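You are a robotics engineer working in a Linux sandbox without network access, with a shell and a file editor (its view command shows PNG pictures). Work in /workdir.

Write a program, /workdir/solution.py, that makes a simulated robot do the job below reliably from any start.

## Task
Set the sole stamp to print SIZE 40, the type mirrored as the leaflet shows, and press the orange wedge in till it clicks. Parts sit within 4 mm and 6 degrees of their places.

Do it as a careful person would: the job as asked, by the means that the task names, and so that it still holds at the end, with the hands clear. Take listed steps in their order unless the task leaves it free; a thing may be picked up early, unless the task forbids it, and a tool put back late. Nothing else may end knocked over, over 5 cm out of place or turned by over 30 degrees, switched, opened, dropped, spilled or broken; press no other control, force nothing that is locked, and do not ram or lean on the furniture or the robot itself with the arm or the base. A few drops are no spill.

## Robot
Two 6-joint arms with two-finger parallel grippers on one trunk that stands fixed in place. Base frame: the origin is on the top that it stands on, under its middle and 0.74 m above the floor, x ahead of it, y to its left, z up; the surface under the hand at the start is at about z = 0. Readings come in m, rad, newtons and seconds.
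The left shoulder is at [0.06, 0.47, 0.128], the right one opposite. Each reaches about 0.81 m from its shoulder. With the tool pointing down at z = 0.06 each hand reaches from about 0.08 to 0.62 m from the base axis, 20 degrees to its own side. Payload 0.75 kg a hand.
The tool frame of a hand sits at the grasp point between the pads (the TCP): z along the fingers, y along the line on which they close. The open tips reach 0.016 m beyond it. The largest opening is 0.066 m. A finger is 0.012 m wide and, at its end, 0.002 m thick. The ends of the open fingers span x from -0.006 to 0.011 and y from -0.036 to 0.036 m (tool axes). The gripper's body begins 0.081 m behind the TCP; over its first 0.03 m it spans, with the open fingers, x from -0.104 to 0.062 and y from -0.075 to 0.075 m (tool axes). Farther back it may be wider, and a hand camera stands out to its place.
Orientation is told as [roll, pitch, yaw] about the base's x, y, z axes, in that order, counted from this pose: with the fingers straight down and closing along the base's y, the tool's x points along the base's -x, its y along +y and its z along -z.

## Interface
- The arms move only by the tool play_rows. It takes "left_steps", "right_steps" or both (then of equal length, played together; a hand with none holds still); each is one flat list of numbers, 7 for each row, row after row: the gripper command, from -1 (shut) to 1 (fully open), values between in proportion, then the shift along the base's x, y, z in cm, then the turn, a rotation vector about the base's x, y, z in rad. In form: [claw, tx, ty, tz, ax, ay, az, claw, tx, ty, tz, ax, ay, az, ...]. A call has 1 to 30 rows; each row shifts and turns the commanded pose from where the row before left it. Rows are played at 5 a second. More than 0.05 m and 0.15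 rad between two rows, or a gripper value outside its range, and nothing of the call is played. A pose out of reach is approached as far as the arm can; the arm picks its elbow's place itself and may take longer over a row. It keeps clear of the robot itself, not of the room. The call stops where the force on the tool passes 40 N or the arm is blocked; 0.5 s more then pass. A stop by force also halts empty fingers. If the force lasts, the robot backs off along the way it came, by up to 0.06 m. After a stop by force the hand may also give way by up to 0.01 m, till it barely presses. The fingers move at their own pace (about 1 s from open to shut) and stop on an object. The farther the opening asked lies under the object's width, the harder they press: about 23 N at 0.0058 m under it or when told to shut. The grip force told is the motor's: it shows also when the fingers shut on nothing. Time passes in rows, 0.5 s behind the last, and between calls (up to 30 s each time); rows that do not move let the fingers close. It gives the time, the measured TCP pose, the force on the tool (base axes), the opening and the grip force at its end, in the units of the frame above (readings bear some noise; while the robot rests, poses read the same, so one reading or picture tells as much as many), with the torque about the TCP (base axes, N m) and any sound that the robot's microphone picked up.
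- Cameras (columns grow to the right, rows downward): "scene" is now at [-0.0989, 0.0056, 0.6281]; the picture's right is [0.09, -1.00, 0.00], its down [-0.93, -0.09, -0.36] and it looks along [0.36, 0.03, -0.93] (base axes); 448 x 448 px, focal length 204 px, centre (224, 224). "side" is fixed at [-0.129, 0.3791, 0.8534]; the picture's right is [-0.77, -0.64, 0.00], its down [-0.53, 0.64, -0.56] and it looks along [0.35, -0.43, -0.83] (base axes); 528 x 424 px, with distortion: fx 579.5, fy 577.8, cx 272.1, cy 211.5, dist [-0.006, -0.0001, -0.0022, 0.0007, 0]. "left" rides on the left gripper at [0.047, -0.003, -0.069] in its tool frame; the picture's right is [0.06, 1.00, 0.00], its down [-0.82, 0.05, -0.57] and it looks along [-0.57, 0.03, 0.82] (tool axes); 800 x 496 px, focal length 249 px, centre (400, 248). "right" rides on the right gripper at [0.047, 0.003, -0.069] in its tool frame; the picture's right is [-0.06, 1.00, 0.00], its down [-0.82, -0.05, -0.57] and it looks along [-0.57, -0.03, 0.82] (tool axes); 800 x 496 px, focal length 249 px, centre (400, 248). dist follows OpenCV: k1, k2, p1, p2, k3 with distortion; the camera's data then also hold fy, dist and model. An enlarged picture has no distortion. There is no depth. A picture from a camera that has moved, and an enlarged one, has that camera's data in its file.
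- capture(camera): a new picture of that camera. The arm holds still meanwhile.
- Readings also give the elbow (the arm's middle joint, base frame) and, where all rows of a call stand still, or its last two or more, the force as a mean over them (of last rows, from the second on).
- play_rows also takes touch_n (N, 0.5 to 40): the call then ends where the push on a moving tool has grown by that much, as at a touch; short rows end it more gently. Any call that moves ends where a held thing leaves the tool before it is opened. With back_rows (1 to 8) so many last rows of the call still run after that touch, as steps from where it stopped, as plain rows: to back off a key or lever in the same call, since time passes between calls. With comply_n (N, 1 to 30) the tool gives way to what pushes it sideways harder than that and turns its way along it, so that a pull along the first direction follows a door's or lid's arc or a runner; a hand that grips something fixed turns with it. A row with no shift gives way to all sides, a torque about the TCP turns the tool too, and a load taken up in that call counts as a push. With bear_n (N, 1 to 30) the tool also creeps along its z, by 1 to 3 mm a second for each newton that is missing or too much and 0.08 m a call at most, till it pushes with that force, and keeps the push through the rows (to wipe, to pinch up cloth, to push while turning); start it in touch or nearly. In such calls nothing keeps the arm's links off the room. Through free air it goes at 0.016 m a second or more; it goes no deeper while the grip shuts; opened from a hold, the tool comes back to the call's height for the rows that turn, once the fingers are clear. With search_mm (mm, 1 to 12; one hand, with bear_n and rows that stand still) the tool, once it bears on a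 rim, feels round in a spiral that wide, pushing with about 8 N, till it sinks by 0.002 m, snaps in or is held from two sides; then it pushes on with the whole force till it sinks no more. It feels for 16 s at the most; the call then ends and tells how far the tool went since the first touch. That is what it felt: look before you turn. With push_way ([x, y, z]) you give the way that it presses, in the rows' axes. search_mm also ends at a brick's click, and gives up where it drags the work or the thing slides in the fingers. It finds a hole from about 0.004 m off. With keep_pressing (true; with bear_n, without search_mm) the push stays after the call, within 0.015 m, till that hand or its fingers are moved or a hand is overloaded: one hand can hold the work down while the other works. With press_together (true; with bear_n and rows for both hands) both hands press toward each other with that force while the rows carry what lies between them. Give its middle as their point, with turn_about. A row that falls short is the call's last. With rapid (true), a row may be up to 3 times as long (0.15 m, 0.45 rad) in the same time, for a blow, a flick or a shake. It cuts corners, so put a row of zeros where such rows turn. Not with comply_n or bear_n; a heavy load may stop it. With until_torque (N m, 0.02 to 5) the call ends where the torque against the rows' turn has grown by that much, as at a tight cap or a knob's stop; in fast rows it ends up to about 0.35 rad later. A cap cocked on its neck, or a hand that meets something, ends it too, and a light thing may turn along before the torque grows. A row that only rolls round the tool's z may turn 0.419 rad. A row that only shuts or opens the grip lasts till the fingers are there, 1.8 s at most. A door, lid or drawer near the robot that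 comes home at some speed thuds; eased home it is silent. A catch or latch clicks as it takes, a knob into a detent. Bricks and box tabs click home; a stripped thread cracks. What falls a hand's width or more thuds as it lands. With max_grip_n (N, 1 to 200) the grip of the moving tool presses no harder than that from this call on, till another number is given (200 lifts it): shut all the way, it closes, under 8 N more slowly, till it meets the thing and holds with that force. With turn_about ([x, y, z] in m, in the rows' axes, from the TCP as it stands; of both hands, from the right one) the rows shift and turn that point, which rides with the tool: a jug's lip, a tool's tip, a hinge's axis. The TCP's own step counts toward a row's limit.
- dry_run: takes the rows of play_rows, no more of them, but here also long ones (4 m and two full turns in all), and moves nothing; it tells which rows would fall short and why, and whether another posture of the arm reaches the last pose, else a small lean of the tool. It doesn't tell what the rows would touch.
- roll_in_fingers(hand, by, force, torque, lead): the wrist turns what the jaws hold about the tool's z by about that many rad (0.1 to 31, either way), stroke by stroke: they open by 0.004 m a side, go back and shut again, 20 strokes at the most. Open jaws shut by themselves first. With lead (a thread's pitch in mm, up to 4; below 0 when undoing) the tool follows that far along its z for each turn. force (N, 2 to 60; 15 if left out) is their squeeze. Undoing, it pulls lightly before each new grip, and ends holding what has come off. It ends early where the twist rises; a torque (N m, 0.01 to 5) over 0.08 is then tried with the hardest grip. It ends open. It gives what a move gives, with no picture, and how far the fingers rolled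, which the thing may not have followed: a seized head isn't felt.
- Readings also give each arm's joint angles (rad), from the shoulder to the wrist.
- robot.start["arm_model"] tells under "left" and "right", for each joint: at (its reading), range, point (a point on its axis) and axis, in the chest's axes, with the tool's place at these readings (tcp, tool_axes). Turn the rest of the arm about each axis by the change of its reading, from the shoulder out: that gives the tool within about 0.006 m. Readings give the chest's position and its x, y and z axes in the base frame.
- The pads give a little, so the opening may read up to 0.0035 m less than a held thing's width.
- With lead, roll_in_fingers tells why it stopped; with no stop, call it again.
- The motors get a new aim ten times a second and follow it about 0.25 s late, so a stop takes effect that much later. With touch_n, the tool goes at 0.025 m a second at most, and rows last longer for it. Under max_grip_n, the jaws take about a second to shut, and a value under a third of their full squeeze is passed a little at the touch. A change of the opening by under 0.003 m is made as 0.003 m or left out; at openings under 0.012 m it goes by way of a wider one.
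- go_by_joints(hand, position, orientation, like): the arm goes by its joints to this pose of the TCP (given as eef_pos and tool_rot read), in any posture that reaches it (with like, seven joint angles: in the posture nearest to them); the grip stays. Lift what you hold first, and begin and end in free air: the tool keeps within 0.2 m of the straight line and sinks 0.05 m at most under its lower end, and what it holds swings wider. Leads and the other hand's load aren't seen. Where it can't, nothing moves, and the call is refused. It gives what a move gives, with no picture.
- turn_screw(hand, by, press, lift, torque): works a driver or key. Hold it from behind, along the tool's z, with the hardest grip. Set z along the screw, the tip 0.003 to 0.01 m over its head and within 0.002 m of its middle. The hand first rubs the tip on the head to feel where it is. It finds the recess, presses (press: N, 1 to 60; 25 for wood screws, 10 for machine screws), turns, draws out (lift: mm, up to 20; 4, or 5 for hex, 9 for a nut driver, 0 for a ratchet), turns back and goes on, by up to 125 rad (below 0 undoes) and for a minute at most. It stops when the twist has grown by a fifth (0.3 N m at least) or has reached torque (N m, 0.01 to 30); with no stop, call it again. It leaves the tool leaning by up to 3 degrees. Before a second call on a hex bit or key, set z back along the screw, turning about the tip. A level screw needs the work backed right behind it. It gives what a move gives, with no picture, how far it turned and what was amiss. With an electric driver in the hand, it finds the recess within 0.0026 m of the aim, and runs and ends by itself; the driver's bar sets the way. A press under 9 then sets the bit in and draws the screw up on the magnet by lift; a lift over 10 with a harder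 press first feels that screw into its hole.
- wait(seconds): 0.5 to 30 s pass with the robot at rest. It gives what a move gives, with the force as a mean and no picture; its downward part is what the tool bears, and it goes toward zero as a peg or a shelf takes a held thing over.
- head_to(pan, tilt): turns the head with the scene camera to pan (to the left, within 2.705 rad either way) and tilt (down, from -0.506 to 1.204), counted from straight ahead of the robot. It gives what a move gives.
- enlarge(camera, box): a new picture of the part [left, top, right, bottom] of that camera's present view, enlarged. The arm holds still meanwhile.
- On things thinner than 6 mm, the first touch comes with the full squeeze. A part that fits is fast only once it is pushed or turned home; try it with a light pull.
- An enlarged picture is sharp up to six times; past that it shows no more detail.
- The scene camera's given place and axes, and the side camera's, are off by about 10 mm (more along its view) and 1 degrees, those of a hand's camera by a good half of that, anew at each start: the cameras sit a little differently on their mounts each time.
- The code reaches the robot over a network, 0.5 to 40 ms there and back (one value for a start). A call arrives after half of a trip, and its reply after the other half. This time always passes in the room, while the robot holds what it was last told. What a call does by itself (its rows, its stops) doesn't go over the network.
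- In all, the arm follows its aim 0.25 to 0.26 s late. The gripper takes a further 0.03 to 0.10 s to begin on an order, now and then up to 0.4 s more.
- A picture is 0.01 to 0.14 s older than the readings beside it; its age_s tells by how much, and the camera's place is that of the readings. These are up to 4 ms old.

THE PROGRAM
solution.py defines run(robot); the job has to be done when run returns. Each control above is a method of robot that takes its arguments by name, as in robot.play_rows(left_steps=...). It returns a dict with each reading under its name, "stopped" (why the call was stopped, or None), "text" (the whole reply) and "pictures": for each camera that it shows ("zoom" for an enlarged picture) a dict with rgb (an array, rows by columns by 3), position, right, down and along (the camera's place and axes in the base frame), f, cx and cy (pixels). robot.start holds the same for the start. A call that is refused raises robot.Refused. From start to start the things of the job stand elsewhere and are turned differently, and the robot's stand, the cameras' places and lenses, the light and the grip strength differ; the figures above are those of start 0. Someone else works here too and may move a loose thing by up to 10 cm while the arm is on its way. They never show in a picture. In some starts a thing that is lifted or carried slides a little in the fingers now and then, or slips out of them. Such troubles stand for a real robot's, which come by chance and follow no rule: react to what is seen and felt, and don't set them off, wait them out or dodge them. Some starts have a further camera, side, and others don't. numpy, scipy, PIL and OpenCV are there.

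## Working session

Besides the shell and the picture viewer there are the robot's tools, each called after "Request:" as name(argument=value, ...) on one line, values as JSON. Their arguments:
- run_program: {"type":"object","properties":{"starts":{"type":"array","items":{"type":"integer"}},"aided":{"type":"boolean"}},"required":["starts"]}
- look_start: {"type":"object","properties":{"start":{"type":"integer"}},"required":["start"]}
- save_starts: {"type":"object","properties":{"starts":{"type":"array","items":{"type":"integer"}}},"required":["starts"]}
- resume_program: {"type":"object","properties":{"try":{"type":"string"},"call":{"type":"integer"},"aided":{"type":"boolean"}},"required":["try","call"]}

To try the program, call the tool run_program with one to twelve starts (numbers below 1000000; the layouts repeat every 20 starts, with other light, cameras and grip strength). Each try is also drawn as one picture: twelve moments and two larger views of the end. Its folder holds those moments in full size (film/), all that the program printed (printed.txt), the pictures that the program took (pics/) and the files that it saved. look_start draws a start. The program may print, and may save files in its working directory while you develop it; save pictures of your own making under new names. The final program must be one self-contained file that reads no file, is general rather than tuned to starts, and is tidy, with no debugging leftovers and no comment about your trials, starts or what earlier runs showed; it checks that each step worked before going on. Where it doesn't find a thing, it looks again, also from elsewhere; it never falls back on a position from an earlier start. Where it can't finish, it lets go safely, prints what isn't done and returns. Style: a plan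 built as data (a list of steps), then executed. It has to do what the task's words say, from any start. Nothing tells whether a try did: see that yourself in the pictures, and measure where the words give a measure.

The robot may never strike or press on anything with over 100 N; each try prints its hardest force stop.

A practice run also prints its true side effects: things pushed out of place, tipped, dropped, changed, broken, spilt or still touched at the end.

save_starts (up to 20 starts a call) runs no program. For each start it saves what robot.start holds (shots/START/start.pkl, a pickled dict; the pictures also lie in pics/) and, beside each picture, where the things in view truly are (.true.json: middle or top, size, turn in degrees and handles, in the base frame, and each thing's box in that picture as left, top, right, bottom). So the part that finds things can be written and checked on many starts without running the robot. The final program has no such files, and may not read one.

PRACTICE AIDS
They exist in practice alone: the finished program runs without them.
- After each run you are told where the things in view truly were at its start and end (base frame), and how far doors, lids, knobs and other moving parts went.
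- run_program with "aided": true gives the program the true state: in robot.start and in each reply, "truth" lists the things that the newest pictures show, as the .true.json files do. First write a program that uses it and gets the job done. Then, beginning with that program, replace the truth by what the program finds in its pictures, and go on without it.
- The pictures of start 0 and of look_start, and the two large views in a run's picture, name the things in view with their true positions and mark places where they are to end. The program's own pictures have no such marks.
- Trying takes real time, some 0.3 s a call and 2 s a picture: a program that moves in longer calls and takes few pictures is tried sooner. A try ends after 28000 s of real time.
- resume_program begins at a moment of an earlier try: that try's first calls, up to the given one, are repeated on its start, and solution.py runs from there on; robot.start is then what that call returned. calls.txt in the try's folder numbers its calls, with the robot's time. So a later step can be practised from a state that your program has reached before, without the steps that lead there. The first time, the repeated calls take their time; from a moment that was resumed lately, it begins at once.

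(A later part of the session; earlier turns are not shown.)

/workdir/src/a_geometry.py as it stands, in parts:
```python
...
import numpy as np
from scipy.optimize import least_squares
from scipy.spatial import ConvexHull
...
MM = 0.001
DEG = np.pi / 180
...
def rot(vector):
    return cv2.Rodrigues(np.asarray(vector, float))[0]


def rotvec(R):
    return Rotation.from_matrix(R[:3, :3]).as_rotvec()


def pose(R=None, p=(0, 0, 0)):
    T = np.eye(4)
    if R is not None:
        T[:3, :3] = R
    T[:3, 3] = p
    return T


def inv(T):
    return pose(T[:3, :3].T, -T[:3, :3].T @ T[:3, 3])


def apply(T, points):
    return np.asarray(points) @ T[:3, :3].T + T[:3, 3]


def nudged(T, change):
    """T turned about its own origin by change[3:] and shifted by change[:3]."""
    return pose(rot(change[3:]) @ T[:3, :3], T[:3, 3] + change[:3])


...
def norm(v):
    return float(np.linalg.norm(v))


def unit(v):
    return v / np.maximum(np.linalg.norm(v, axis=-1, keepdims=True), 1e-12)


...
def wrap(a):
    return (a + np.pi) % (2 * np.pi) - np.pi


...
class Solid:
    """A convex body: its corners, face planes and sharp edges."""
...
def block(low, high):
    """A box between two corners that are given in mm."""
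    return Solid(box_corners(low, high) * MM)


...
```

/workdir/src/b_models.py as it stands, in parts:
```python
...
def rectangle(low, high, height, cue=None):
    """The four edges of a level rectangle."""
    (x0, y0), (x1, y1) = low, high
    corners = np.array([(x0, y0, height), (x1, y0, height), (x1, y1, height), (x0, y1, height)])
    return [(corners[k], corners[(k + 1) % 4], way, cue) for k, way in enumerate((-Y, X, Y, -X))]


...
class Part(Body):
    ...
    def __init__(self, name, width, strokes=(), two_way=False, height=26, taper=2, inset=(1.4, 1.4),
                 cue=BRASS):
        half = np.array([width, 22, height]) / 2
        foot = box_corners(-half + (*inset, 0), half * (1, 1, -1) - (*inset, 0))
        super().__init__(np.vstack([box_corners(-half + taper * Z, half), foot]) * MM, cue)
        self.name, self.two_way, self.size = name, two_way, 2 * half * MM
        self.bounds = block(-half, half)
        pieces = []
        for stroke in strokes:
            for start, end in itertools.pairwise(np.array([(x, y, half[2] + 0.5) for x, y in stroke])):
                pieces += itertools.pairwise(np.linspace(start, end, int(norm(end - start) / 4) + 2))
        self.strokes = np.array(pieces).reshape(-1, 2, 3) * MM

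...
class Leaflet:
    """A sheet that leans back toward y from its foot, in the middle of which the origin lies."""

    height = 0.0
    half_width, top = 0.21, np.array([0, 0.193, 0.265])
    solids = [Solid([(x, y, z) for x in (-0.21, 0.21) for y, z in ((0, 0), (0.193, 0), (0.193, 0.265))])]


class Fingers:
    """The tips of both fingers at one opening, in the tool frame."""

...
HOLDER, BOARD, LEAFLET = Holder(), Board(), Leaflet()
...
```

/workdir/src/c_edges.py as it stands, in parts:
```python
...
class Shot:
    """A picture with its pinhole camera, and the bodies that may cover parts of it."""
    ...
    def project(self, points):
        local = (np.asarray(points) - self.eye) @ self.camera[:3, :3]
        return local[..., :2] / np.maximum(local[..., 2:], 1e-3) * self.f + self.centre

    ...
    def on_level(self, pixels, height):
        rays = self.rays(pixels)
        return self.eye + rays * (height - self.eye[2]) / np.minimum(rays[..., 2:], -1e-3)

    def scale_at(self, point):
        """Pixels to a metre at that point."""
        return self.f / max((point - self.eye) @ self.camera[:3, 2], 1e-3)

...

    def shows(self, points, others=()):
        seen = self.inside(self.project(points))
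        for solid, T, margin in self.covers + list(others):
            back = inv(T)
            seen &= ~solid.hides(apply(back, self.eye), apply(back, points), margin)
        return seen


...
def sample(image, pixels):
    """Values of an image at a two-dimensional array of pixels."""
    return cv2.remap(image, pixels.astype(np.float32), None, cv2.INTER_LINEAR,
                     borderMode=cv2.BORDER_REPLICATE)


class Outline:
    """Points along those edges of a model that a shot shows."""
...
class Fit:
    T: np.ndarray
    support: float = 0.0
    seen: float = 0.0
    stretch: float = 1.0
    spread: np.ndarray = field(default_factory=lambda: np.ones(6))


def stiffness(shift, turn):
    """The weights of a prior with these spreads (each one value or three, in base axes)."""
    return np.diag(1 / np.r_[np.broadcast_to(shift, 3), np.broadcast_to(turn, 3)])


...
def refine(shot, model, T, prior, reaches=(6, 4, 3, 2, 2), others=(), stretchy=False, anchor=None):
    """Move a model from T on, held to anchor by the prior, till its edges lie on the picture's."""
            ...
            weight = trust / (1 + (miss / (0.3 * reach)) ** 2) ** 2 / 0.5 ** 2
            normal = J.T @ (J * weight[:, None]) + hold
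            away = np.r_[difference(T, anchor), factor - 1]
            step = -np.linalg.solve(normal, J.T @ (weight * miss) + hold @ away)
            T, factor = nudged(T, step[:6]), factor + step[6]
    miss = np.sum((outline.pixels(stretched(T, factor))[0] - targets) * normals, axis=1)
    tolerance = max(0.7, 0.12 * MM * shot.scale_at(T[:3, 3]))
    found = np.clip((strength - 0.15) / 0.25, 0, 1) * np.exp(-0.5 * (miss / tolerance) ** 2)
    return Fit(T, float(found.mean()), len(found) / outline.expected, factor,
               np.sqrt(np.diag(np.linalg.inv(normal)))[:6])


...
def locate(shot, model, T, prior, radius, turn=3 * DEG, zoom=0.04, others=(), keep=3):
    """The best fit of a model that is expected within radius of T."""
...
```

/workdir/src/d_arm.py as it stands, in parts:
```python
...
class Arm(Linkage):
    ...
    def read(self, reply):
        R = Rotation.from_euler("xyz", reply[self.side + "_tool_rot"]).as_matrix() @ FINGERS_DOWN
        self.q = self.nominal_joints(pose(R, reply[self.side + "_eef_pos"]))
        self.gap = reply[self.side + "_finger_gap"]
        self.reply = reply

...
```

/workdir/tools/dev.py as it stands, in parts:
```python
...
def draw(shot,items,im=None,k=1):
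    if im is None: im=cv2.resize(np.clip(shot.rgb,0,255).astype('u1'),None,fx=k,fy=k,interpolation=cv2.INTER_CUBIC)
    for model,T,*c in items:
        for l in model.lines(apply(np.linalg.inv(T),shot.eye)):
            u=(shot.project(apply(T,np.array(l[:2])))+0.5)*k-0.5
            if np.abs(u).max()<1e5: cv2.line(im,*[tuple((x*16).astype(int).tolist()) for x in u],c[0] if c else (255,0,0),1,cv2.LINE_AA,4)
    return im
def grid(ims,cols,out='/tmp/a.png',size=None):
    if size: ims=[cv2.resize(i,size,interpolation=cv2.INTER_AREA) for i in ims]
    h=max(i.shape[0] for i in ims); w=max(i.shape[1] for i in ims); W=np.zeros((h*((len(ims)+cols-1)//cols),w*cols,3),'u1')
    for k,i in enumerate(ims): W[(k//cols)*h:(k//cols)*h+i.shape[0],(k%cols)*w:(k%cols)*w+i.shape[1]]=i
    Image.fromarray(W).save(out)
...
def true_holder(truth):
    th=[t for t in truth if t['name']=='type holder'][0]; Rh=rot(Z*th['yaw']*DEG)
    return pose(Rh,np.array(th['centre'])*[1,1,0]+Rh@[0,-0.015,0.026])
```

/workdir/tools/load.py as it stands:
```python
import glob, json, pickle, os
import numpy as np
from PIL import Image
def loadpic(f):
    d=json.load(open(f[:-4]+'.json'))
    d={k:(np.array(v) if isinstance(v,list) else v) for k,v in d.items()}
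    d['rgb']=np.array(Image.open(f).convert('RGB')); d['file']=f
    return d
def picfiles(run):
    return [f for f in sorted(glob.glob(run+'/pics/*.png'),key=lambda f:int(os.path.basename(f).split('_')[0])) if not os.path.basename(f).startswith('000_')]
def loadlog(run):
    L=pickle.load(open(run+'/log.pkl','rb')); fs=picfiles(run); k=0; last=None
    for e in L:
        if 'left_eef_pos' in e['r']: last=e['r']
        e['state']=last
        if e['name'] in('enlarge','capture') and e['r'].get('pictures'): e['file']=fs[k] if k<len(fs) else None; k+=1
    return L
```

View /tmp/a.png

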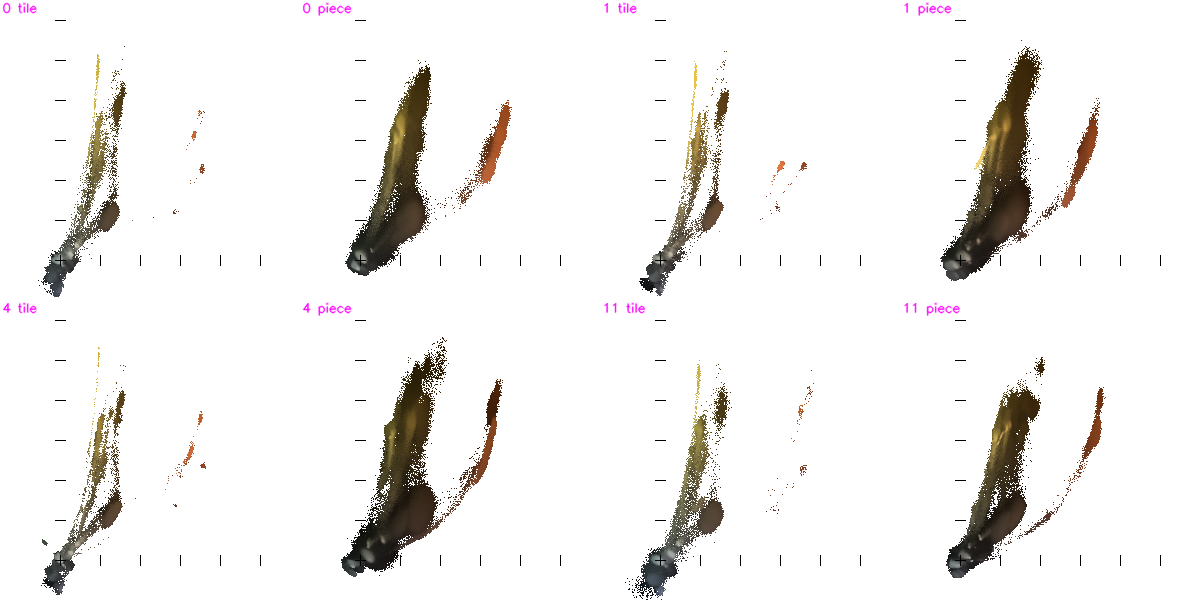

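```bash
cd /workdir && grep -E "spacer|wedge" layouts.txt | awk '{print $1,$2,$3,$4,$5,$9,$10,$11,$12}' | paste - - ; python3 - <<'E'
import re,numpy as np
d=[]
for l in open('/workdir/layouts.txt'):
    m=re.match(r'\s+(.*?)\s+\[(.*?)\]',l)
    if m and ('type' in m[1] or 'wedge' in m[1]) and 'holder' not in m[1]:
        c=np.array(eval(m[2])); d.append((np.hypot(c[0]-0.06,abs(c[1])-0.47),np.hypot(c[0],c[1]),m[1]))
print(sorted(d)[:5],sorted(d)[-3:],sorted(d,key=lambda x:x[1])[:4])
E
grep -E "leaflet|holder" layouts.txt | awk '{print $2,$3,$4,$9}' | paste - -;  grep board layouts.txt | awk '{print $3,$4,$9}' | paste - - - -
```

```text
lock wedge [0.313, 0.164, 0.016] -11.0 90 [0.008, 0.024]	type spacer [0.238, 0.239, 0.02] -95.0 0 [0.008, 0.031]
lock wedge [0.142, 0.226, 0.014] -180.0 109 [0.0, 0.027]	type spacer [0.245, 0.288, 0.02] -89.0 0 [0.008, 0.031]
lock wedge [0.173, 0.131, 0.016] -94.0 90 [0.008, 0.024]	type spacer [0.16, 0.263, 0.02] 131.0 0 [0.008, 0.031]
lock wedge [0.314, 0.356, 0.011] 7.0 68 [-0.003, 0.025]	type spacer [0.234, 0.275, 0.02] 178.0 0 [0.008, 0.031]
lock wedge [0.239, 0.255, 0.012] -180.0 68 [-0.003, 0.027]	type spacer [0.375, 0.34, 0.012] -44.0 0 [0.0, 0.023]
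lock wedge [0.151, 0.217, 0.016] -152.0 90 [0.008, 0.024]	type spacer [0.171, 0.334, 0.005] 124.0 90 [0.0, 0.01]
lock wedge [0.27, 0.205, 0.016] 177.0 90 [0.008, 0.024]	type spacer [0.369, 0.356, 0.012] 100.0 0 [0.0, 0.023]
lock wedge [0.335, 0.208, 0.016] 146.0 90 [0.008, 0.024]	type spacer [0.374, 0.391, 0.012] 13.0 0 [0.0, 0.023]
lock wedge [0.332, 0.214, 0.016] -139.0 90 [0.008, 0.024]	type spacer [0.361, 0.395, 0.012] -77.0 0 [0.0, 0.023]
lock wedge [0.266, 0.131, 0.016] -85.0 90 [0.008, 0.024]	type spacer [0.329, 0.299, 0.012] -39.0 0 [0.0, 0.023]
lock wedge [0.165, 0.135, 0.016] -38.0 90 [0.008, 0.024]	type spacer [0.263, 0.298, 0.02] 68.0 0 [0.008, 0.031]
lock wedge [0.332, 0.069, 0.011] -34.0 70 [-0.003, 0.024]	type spacer [0.23, 0.189, 0.02] 95.0 0 [0.008, 0.031]
lock wedge [0.265, 0.117, 0.012] -90.0 71 [-0.003, 0.026]	type spacer [0.195, 0.334, 0.005] 169.0 90 [0.0, 0.01]
lock wedge [0.31, 0.187, 0.016] -145.0 90 [0.008, 0.024]	type spacer [0.228, 0.394, 0.005] 79.0 90 [0.0, 0.01]
lock wedge [0.326, 0.138, 0.016] -72.0 90 [0.008, 0.024]	type spacer [0.294, 0.325, 0.005] 95.0 90 [0.0, 0.01]
lock wedge [0.356, 0.318, 0.016] -162.0 90 [0.008, 0.024]	type spacer [0.314, 0.377, 0.012] -85.0 0 [0.0, 0.023]
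lock wedge [0.285, 0.174, 0.011] -6.0 69 [-0.003, 0.024]	type spacer [0.102, 0.326, 0.02] -112.0 0 [0.008, 0.031]
lock wedge [0.42, 0.3, 0.016] 1.0 90 [0.008, 0.024]	type spacer [0.351, 0.299, 0.02] 155.0 0 [0.008, 0.031]
lock wedge [0.237, 0.211, 0.012] -180.0 73 [-0.003, 0.027]	type spacer [0.256, 0.312, 0.02] -126.0 0 [0.008, 0.031]
lock wedge [0.293, 0.209, 0.016] -67.0 90 [0.008, 0.024]	type spacer [0.203, 0.273, 0.02] -28.0 0 [0.008, 0.031]
[(np.float64(0.14579780519610025), np.float64(0.44868363018946883), 'figure four type'), (np.float64(0.14999999999999997), np.float64(0.34158454297582025), 'type spacer'), (np.float64(0.17195929750961417), np.float64(0.4093531482717581), 'figure four type'), (np.float64(0.17418668146560456), np.float64(0.3591670920337775), 'figure three type'), (np.float64(0.1755477143115227), np.float64(0.3752292632511489), 'type spacer')] [(np.float64(0.5297291760890653), np.float64(0.45384248368789804), 'letter i type'), (np.float64(0.5302122216622321), np.float64(0.38401171857119154), 'letter i type'), (np.float64(0.5313266415304243), np.float64(0.39146902814909895), 'figure nought type')] [(np.float64(0.41030842058139627), np.float64(0.12850291825480073), 'letter e type'), (np.float64(0.3702175036380641), np.float64(0.13528118864054972), 'letter i type'), (np.float64(0.3101612483854164), np.float64(0.1746424919657298), 'figure nought type'), (np.float64(0.3663686667825184), np.float64(0.20343549346168677), 'letter s type')]
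leaflet [0.499, 0.051, -81.0	holder [0.247, 0.021, -174.0
leaflet [0.471, -0.075, -89.0	holder [0.268, 0.001, -96.0
leaflet [0.465, 0.102, -87.0	holder [0.184, 0.0, 90.0
leaflet [0.484, 0.133, -91.0	holder [0.194, 0.082, 177.0
leaflet [0.591, 0.059, -79.0	holder [0.317, -0.005, 122.0
leaflet [0.476, 0.106, -85.0	holder [0.237, 0.006, 151.0
leaflet [0.609, 0.026, -88.0	holder [0.288, 0.008, 84.0
leaflet [0.602, 0.039, -93.0	holder [0.334, 0.092, 178.0
leaflet [0.601, 0.088, -90.0	holder [0.361, 0.042, 109.0
leaflet [0.588, 0.018, -84.0	holder [0.351, -0.049, -172.0
leaflet [0.469, -0.017, -88.0	holder [0.264, 0.0, -83.0
leaflet [0.468, -0.058, -93.0	holder [0.21, -0.039, 65.0
leaflet [0.414, 0.0, -95.0	holder [0.147, -0.002, 104.0
leaflet [0.523, 0.162, -92.0	holder [0.296, 0.066, 27.0
leaflet [0.597, 0.032, -82.0	holder [0.369, 0.01, -97.0
leaflet [0.551, -0.012, -88.0	holder [0.288, 0.064, 83.0
leaflet [0.453, 0.116, -87.0	holder [0.179, 0.055, -162.0
leaflet [0.596, -0.031, -86.0	holder [0.378, -0.008, -107.0
leaflet [0.568, 0.058, -94.0	holder [0.34, 0.078, -18.0
leaflet [0.559, 0.085, -93.0	holder [0.306, 0.044, 137.0
[0.235, 0.22, -90.0	[0.235, -0.22, -90.0	[0.235, 0.22, -90.0	[0.235, -0.22, -90.0
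[0.235, 0.22, -90.0	[0.235, -0.22, -90.0	[0.225, 0.268, -83.0	[0.235, -0.17, -90.0
[0.335, 0.22, -90.0	[0.335, -0.22, -90.0	[0.235, 0.22, -90.0	[0.235, -0.22, -90.0
[0.335, 0.22, -90.0	[0.335, -0.22, -90.0	[0.335, 0.27, -90.0	[0.335, -0.17, -90.0
[0.335, 0.27, -90.0	[0.335, -0.17, -90.0	[0.335, 0.17, -90.0	[0.335, -0.27, -90.0
[0.235, 0.22, -90.0	[0.235, -0.22, -90.0	[0.235, 0.17, -90.0	[0.235, -0.27, -90.0
[0.185, 0.22, -90.0	[0.185, -0.22, -90.0	[0.285, 0.27, -90.0	[0.285, -0.17, -90.0
[0.335, 0.22, -90.0	[0.335, -0.22, -90.0	[0.285, 0.27, -90.0	[0.285, -0.17, -90.0
[0.185, 0.27, -90.0	[0.185, -0.17, -90.0	[0.335, 0.22, -90.0	[0.335, -0.22, -90.0
[0.335, 0.27, -90.0	[0.335, -0.17, -90.0	[0.285, 0.27, -90.0	[0.285, -0.17, -90.0
```

```bash
cd /workdir && python3 - <<'E'
import re
def sub(f,a,b):
    s=open(f).read(); assert s.count(a)==1,(f,a,s.count(a)); open(f,'w').write(s.replace(a,b))
sub('src/a_geometry.py','''    return Rotation.from_matrix(R[:3, :3]).as_rotvec()
''','''    cosine = (R[0, 0] + R[1, 1] + R[2, 2] - 1) / 2
    if cosine < -0.9:
        return Rotation.from_matrix(R[:3, :3]).as_rotvec()
    sines = np.array([R[2, 1] - R[1, 2], R[0, 2] - R[2, 0], R[1, 0] - R[0, 1]]) / 2
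    return unit(sines) * np.arctan2(norm(sines), cosine)
''')
sub('src/a_geometry.py','from scipy.optimize import least_squares','from scipy.optimize import least_squares, linear_sum_assignment')
sub('src/a_geometry.py','''def inv(T):''','''def level_pose(x, y, z, yaw):
    return pose(rot(Z * yaw), (x, y, z))


def heading(T):
    return float(np.arctan2(T[1, 0], T[0, 0]))


def inv(T):''')
sub('src/b_models.py','''    height = 0.0
    half_width, top = 0.21, np.array([0, 0.193, 0.265])
    solids = [Solid([(x, y, z) for x in (-0.21, 0.21) for y, z in ((0, 0), (0.193, 0), (0.193, 0.265))])]
''','''    height = 0.0
    corners = np.array([(-0.21, 0, 0), (0.21, 0, 0), (0.21, 0.193, 0.265), (-0.21, 0.193, 0.265)])
    solids = [Solid(np.vstack([corners, corners * (1, 1, 0)]))]

    def lines(self, eye):
        return [(self.corners[k - 1], self.corners[k], way, None) for k, way in enumerate((-X, -Y, X, Z))]
''')
sub('src/b_models.py','''        self.bounds = block(-half, half)
''','''        self.solids = [block(-half, half)]
''')
sub('src/c_edges.py','''    spread: np.ndarray = field(default_factory=lambda: np.ones(6))''','''    covariance: np.ndarray = None''')
sub('src/c_edges.py','''    return Fit(T, float(found.mean()), len(found) / outline.expected, factor,
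               np.sqrt(np.diag(np.linalg.inv(normal)))[:6])''','''    return Fit(T, float(found.mean()), len(found) / outline.expected, factor, np.linalg.inv(normal)[:6, :6])''')
sub('src/c_edges.py','''    def shows(self''','''    def silhouette(self, solids, T, grow=0.0):
        """The mask of what these solids cover, grown by so many metres."""
        mask = np.zeros(self.size[::-1], np.uint8)
        width = int(2 * grow * self.scale_at(T[:3, 3]) + 0.5)
        for solid in solids:
            pixels = np.clip(self.project(apply(T, solid.corners)), -1e4, 1e4)
            hull = cv2.convexHull(np.round(16 * pixels).astype(np.int32))
            cv2.fillConvexPoly(mask, hull, 1, shift=4)
            if width:
                cv2.polylines(mask, [hull], True, 1, min(width, 200), shift=4)
        return mask > 0

    def shows(self''')
s=open('src/d_arm.py').read()
s=s.replace('heading','sense')
open('src/d_arm.py','w').write(s)
E
cat > src/e_landmarks.py <<'E'


# ---------------------------------------------------------------- colours and landmarks

def hues(shot):
    """Masks of what is brass, orange, brown and dark grey in a shot."""
    level = shot.log.mean(axis=2)
    pale = (np.ptp(shot.log, axis=2) < 0.3) & (level > np.percentile(level, 60))
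    white = np.median(shot.log[pale], axis=0) if pale.mean() > 0.02 else np.full(3, level.max())
    red, green, blue = cv2.GaussianBlur(shot.log - white, (0, 0), 0.7).transpose(2, 0, 1)
    orange = red - green > 0.46
    brass = ~orange & (green - blue > 0.22 + 0.8 * (red - green))
    brown = ~orange & ~brass & (red - blue > 0.27) & (green < -0.25)
    grey = (red - blue < 0.2) & (green < -0.36)
    return {"brass": brass, "orange": orange, "brown": brown, "grey": grey}


def morph(mask, operation, width):
    size = 2 * int(width / 2) + 1
    kernel = cv2.getStructuringElement(cv2.MORPH_ELLIPSE, (size, size))
    return cv2.morphologyEx(mask.astype(np.uint8), operation, kernel) > 0


def slabs(shot, mask, height, size):
    """Level poses, turned every way that fits, of the blobs that are about as large as this rectangle."""
    scale = shot.scale_at(shot.on_level(shot.centre, 0))
    mask = morph(morph(mask, cv2.MORPH_CLOSE, 0.012 * scale), cv2.MORPH_OPEN, 0.02 * scale)
    for contour in cv2.findContours(mask.astype(np.uint8), cv2.RETR_LIST, cv2.CHAIN_APPROX_NONE)[0]:
        middle, sides, degrees = cv2.minAreaRect(shot.on_level(contour[:, 0], height)[:, :2].astype(np.float32))
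        for quarter in range(4):
            if np.abs(np.roll(sides, quarter) - size).max() < 0.04:
                yield level_pose(*middle, height, (degrees + 90 * quarter) * DEG)


LEVEL_PRIOR = stiffness((0.03, 0.03, 0.015), (1.5 * DEG, 1.5 * DEG, 10 * DEG))


def find_slabs(shot, model, mask, size):
    """The fits of a holder or a board in a shot, best first."""
    fits = [locate(shot, model, T, LEVEL_PRIOR, 0.02, 6 * DEG, keep=2)
            for T in slabs(shot, mask, model.height, size)]
    kept = []
    for fit in sorted(fits, key=lambda fit: -fit.support):
        if fit.support > 0.5 and all(norm(fit.T[:2, 3] - other.T[:2, 3]) > 0.05 for other in kept):
            kept.append(fit)
    return kept


def find_leaflet(shot):
    """The leaflet's fit, from a search of the table's far half for its outline."""
    blurred = cv2.GaussianBlur(shot.log.mean(axis=2), (0, 0), 2)
    slope = np.dstack([cv2.Sobel(blurred, cv2.CV_32F, *order) / 8 for order in ((1, 0), (0, 1))])
    places = np.mgrid[0.2:0.65:0.008, -0.3:0.3:0.008, 0:1].reshape(3, -1).T
    outline = Outline(shot, LEAFLET, level_pose(0.4, 0, 0, -90 * DEG), count=60)
    starts = []
    for yaw in np.arange(-125, -54, 2.5) * DEG:
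        normals = outline.pixels(level_pose(0.4, 0, 0, yaw))[1]
        points = outline.points @ rot(Z * yaw).T
        steps = np.abs(np.einsum("psc,sc->ps", sample(slope, shot.project(places[:, None] + points)), normals))
        scores = (steps / (steps + 0.03)).mean(axis=1)
        starts.append((scores.max(), level_pose(*places[scores.argmax()], yaw)))
    fits = [refine(shot, LEAFLET, T, LEVEL_PRIOR, (8, 6, 4, 3, 2))
            for _, T in sorted(starts, key=lambda start: -start[0])[:4]]
    return max(fits, key=lambda fit: fit.support)
E
cat > /tmp/t3.py <<'E'
exec(open('/workdir/tools/dev.py').read())
import time
ims=[]
for s in (0,1,4,11):
    L=loadlog(f'runs/006_start{s}'); truth=L[0]['r']['truth']
    sh=[Shot(loadpic(e['file'])) for e in L if e['tag']=='wide'][0]
    t=time.time(); m=hues(sh); lf=find_leaflet(sh); t1=time.time()
    free=~sh.silhouette(LEAFLET.solids,lf.T)
    hs=find_slabs(sh,HOLDER,m['grey']&free,(0.17,0.07)); bs=find_slabs(sh,BOARD,m['brown']&free,(0.18,0.17))
    print(s,t1-t,time.time()-t1,[(round(f.support,2),1000*f.T[:3,3],round(heading(f.T)/DEG)) for f in [lf]+hs+bs], 1000*true_holder(truth)[:3,3])
    ims.append(draw(sh,[(LEAFLET,lf.T)]+[(HOLDER,f.T) for f in hs]+[(BOARD,f.T) for f in bs]))
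    im=np.zeros((448,448,3),'u1')
    for k,c in dict(brass=(255,255,0),orange=(255,0,0),brown=(120,70,30),grey=(120,120,160)).items(): im[m[k]]=c
    ims.append(im)
grid(ims,4)
E
python3 /tmp/t3.py
```

```text
0 1.3451790809631348 1.5306732654571533 [(0.54, array([396.36,  32.57, -11.58]), -81), (0.89, array([263.97,  36.29,  25.37]), -174), (0.79, array([254.79, 220.73,   5.3 ]), -90), (0.75, array([ 252.68, -217.88,    2.26]), 90)] [245.43  35.92  26.  ]
1 1.264655590057373 1.6045830249786377 [(0.56, array([356.07, -89.27, -10.66]), -88), (0.88, array([263.29,  -6.36,  23.57]), -96), (0.8, array([246.59, 210.94,   1.78]), 90), (0.79, array([ 244.03, -229.  ,    4.96]), 90)] [253.08   2.57  26.  ]
4 1.3352110385894775 1.5740966796875 [(0.56, array([496.98,  52.8 ,  -6.8 ]), -81), (0.9, array([337.09,  18.55,   7.47]), 121), (0.79, array([343.55, 234.66,  -8.51]), 90), (0.77, array([ 335.34, -202.96,  -12.22]), -90)] [329.72   2.95  26.  ]
11 1.1543560028076172 1.4844143390655518 [(0.55, array([315.28, -66.28, -13.55]), -88), (0.94, array([217.92, -49.11,  10.99]), 65), (0.8, array([226.13, 165.93,  -8.26]), 90), (0.73, array([ 230.55, -274.29,  -11.06]), -90)] [223.59 -45.34  26.  ]
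```

View /tmp/a.png

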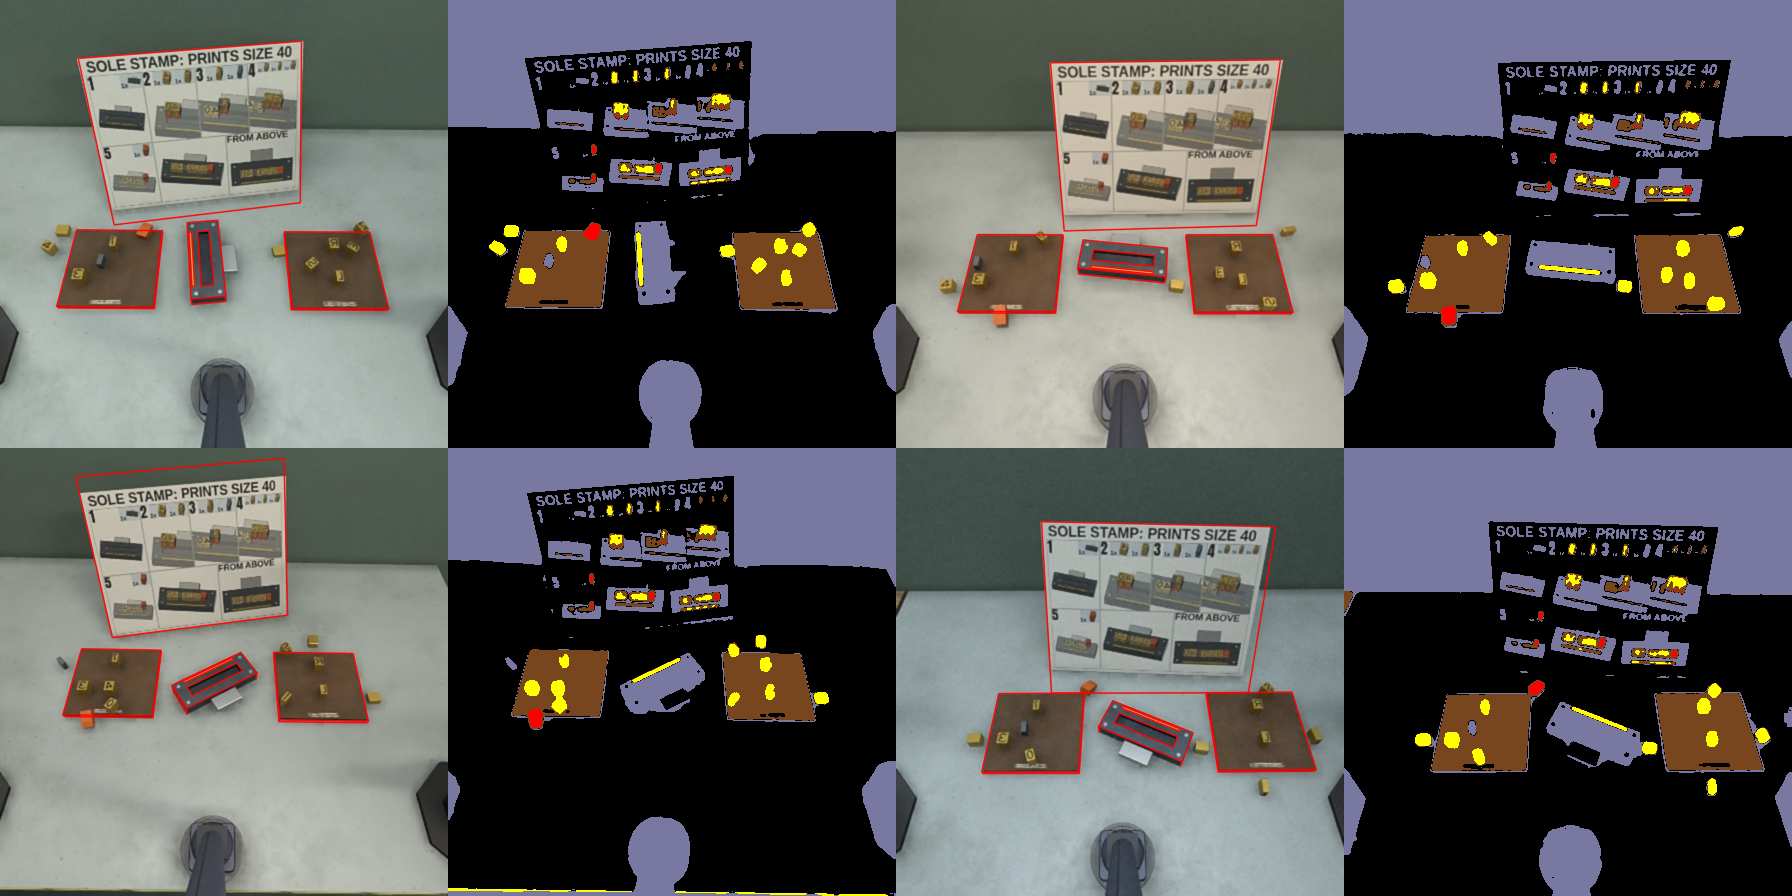

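```bash
cd /workdir && cat > /tmp/t4.py <<'E'
exec(open('/workdir/tools/dev.py').read())
C={0:[(111.5,210),(298.5,190),(302,42),(78,58)],1:[(615-448,214),(808-448,213),(834-448,61),(602.5-448,63)],4:[(112,636-448),(286,614-448),(285,476-448),(80,493-448)],11:[(603-448,672-448),(795-448,675-448),(822.5-448,527.5-448),(593-448,522-448)]}
D=[]
for s in (0,1,4,11):
    L=loadlog(f'runs/006_start{s}'); truth=L[0]['r']['truth']
    sh=[Shot(loadpic(e['file'])) for e in L if e['tag']=='wide'][0]
    m=hues(sh); hs=find_slabs(sh,HOLDER,m['grey'],(0.17,0.07)); bs=find_slabs(sh,BOARD,m['brown'],(0.18,0.17))
    P=[];U=[]
    for f,mod in [(hs[0],HOLDER)]+[(b,BOARD) for b in bs[:2]]:
        if mod is HOLDER: T=true_holder(truth); c=np.array([(x,y,0) for x in(-.085,.085) for y in(-.032,.032)])
        else:
            t=min((t for t in truth if 'board' in t['name']),key=lambda t:norm(np.array(t['centre'])-f.T[:3,3])); T=level_pose(*t['centre'][:2],0.008,heading(f.T)+wrap(2*(t['yaw']*DEG-heading(f.T)))/2); c=np.array([(x,y,0) for x in(-.09,.09) for y in(-.085,.085)])
        P+=list(apply(T,c)); U+=list(sh.project(apply(f.T,c)))
    c0=sh.camera.copy()
    def r(x): sh.camera=nudged(c0,x); return np.r_[(sh.project(np.array(P))-U).ravel()/0.3,x/np.r_[[.01]*3,[.017]*3]]
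    x=least_squares(r,np.zeros(6)).x; print(s,1000*x,np.abs(r(x)[:-6]).max()*.3)
    t=[t for t in truth if 'leaf' in t['name']][0]; D.append((sh,level_pose(*t['centre'][:2],0,t['yaw']*DEG),np.array(C[s])))
def r(x): return np.concatenate([(sh.project(apply(T,[(-x[4],x[0],x[1]),(x[4],x[0],x[1]),(x[4],x[2],x[3]),(-x[4],x[2],x[3])]))-c).ravel() for sh,T,c in D])
x=least_squares(r,[-.09,0,.05,.26,.21]).x; print(1000*x,r(x))
E
python3 /tmp/t4.py
```

```text
0 [-12.45   2.82   8.64  -8.4   11.17   4.34] 0.6355112593689684
1 [-10.14   3.11   3.88   6.43   0.21   5.49] 0.5960372387284281
4 [ -7.6  -12.59  19.7  -13.56  -1.85  13.75] 1.342759398368571
11 [ -2.03   4.85  13.13   1.2  -13.14  -5.79] 0.9804566399490682
[-107.41   20.33   44.97  269.75  206.2 ] [ 0.86  0.38  0.38 -1.28  0.41 -0.76 -0.2   1.1   0.54  1.15  0.39 -0.52 -0.58 -0.21 -0.01  0.86  0.43  0.09  0.09  0.42  0.55 -0.34  0.01 -0.42 -1.1  -2.37 -0.77  1.78 -0.88  0.01 -0.59 -0.5 ]
```

```bash
cd /workdir && python3 - <<'E'
def sub(f,a,b):
    s=open(f).read(); assert s.count(a)==1,(f,a,s.count(a)); open(f,'w').write(s.replace(a,b))
sub('src/b_models.py','''    corners = np.array([(-0.21, 0, 0), (0.21, 0, 0), (0.21, 0.193, 0.265), (-0.21, 0.193, 0.265)])
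''','''    corners = np.array([(-210, 0, 7), (210, 0, 7), (210, 149, 265), (-210, 149, 265)]) * MM
''')
E
cat > tools/sub.py <<'E'
def sub(f,a,b,n=1):
    f='/workdir/'+f; s=open(f).read(); assert s.count(a)==n,(f,a,s.count(a)); open(f,'w').write(s.replace(a,b))
E
python3 /tmp/t3.py
```

```text
0 1.263831615447998 1.3814926147460938 [(0.97, array([420.28,  36.87,   0.87]), -82), (0.89, array([263.97,  36.29,  25.37]), -174), (0.79, array([254.79, 220.73,   5.3 ]), -90), (0.75, array([ 252.68, -217.88,    2.26]), 90)] [245.43  35.92  26.  ]
1 1.2995758056640625 1.5744478702545166 [(0.97, array([382.13, -86.87,   1.01]), -89), (0.88, array([263.29,  -6.36,  23.57]), -96), (0.8, array([246.59, 210.94,   1.78]), 90), (0.79, array([ 244.03, -229.  ,    4.96]), 90)] [253.08   2.57  26.  ]
4 1.3274807929992676 1.5410218238830566 [(0.97, array([500.64,  53.36, -17.47]), -79), (0.9, array([337.09,  18.55,   7.47]), 121), (0.79, array([343.55, 234.66,  -8.51]), 90), (0.77, array([ 335.34, -202.96,  -12.22]), -90)] [329.72   2.95  26.  ]
11 1.2763381004333496 1.554006576538086 [(0.97, array([364.5 , -56.98, -17.28]), -93), (0.94, array([217.92, -49.11,  10.99]), 65), (0.81, array([225.83, 165.51,  -7.59]), 90), (0.73, array([ 230.55, -274.29,  -11.06]), -90)] [223.59 -45.34  26.  ]
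```

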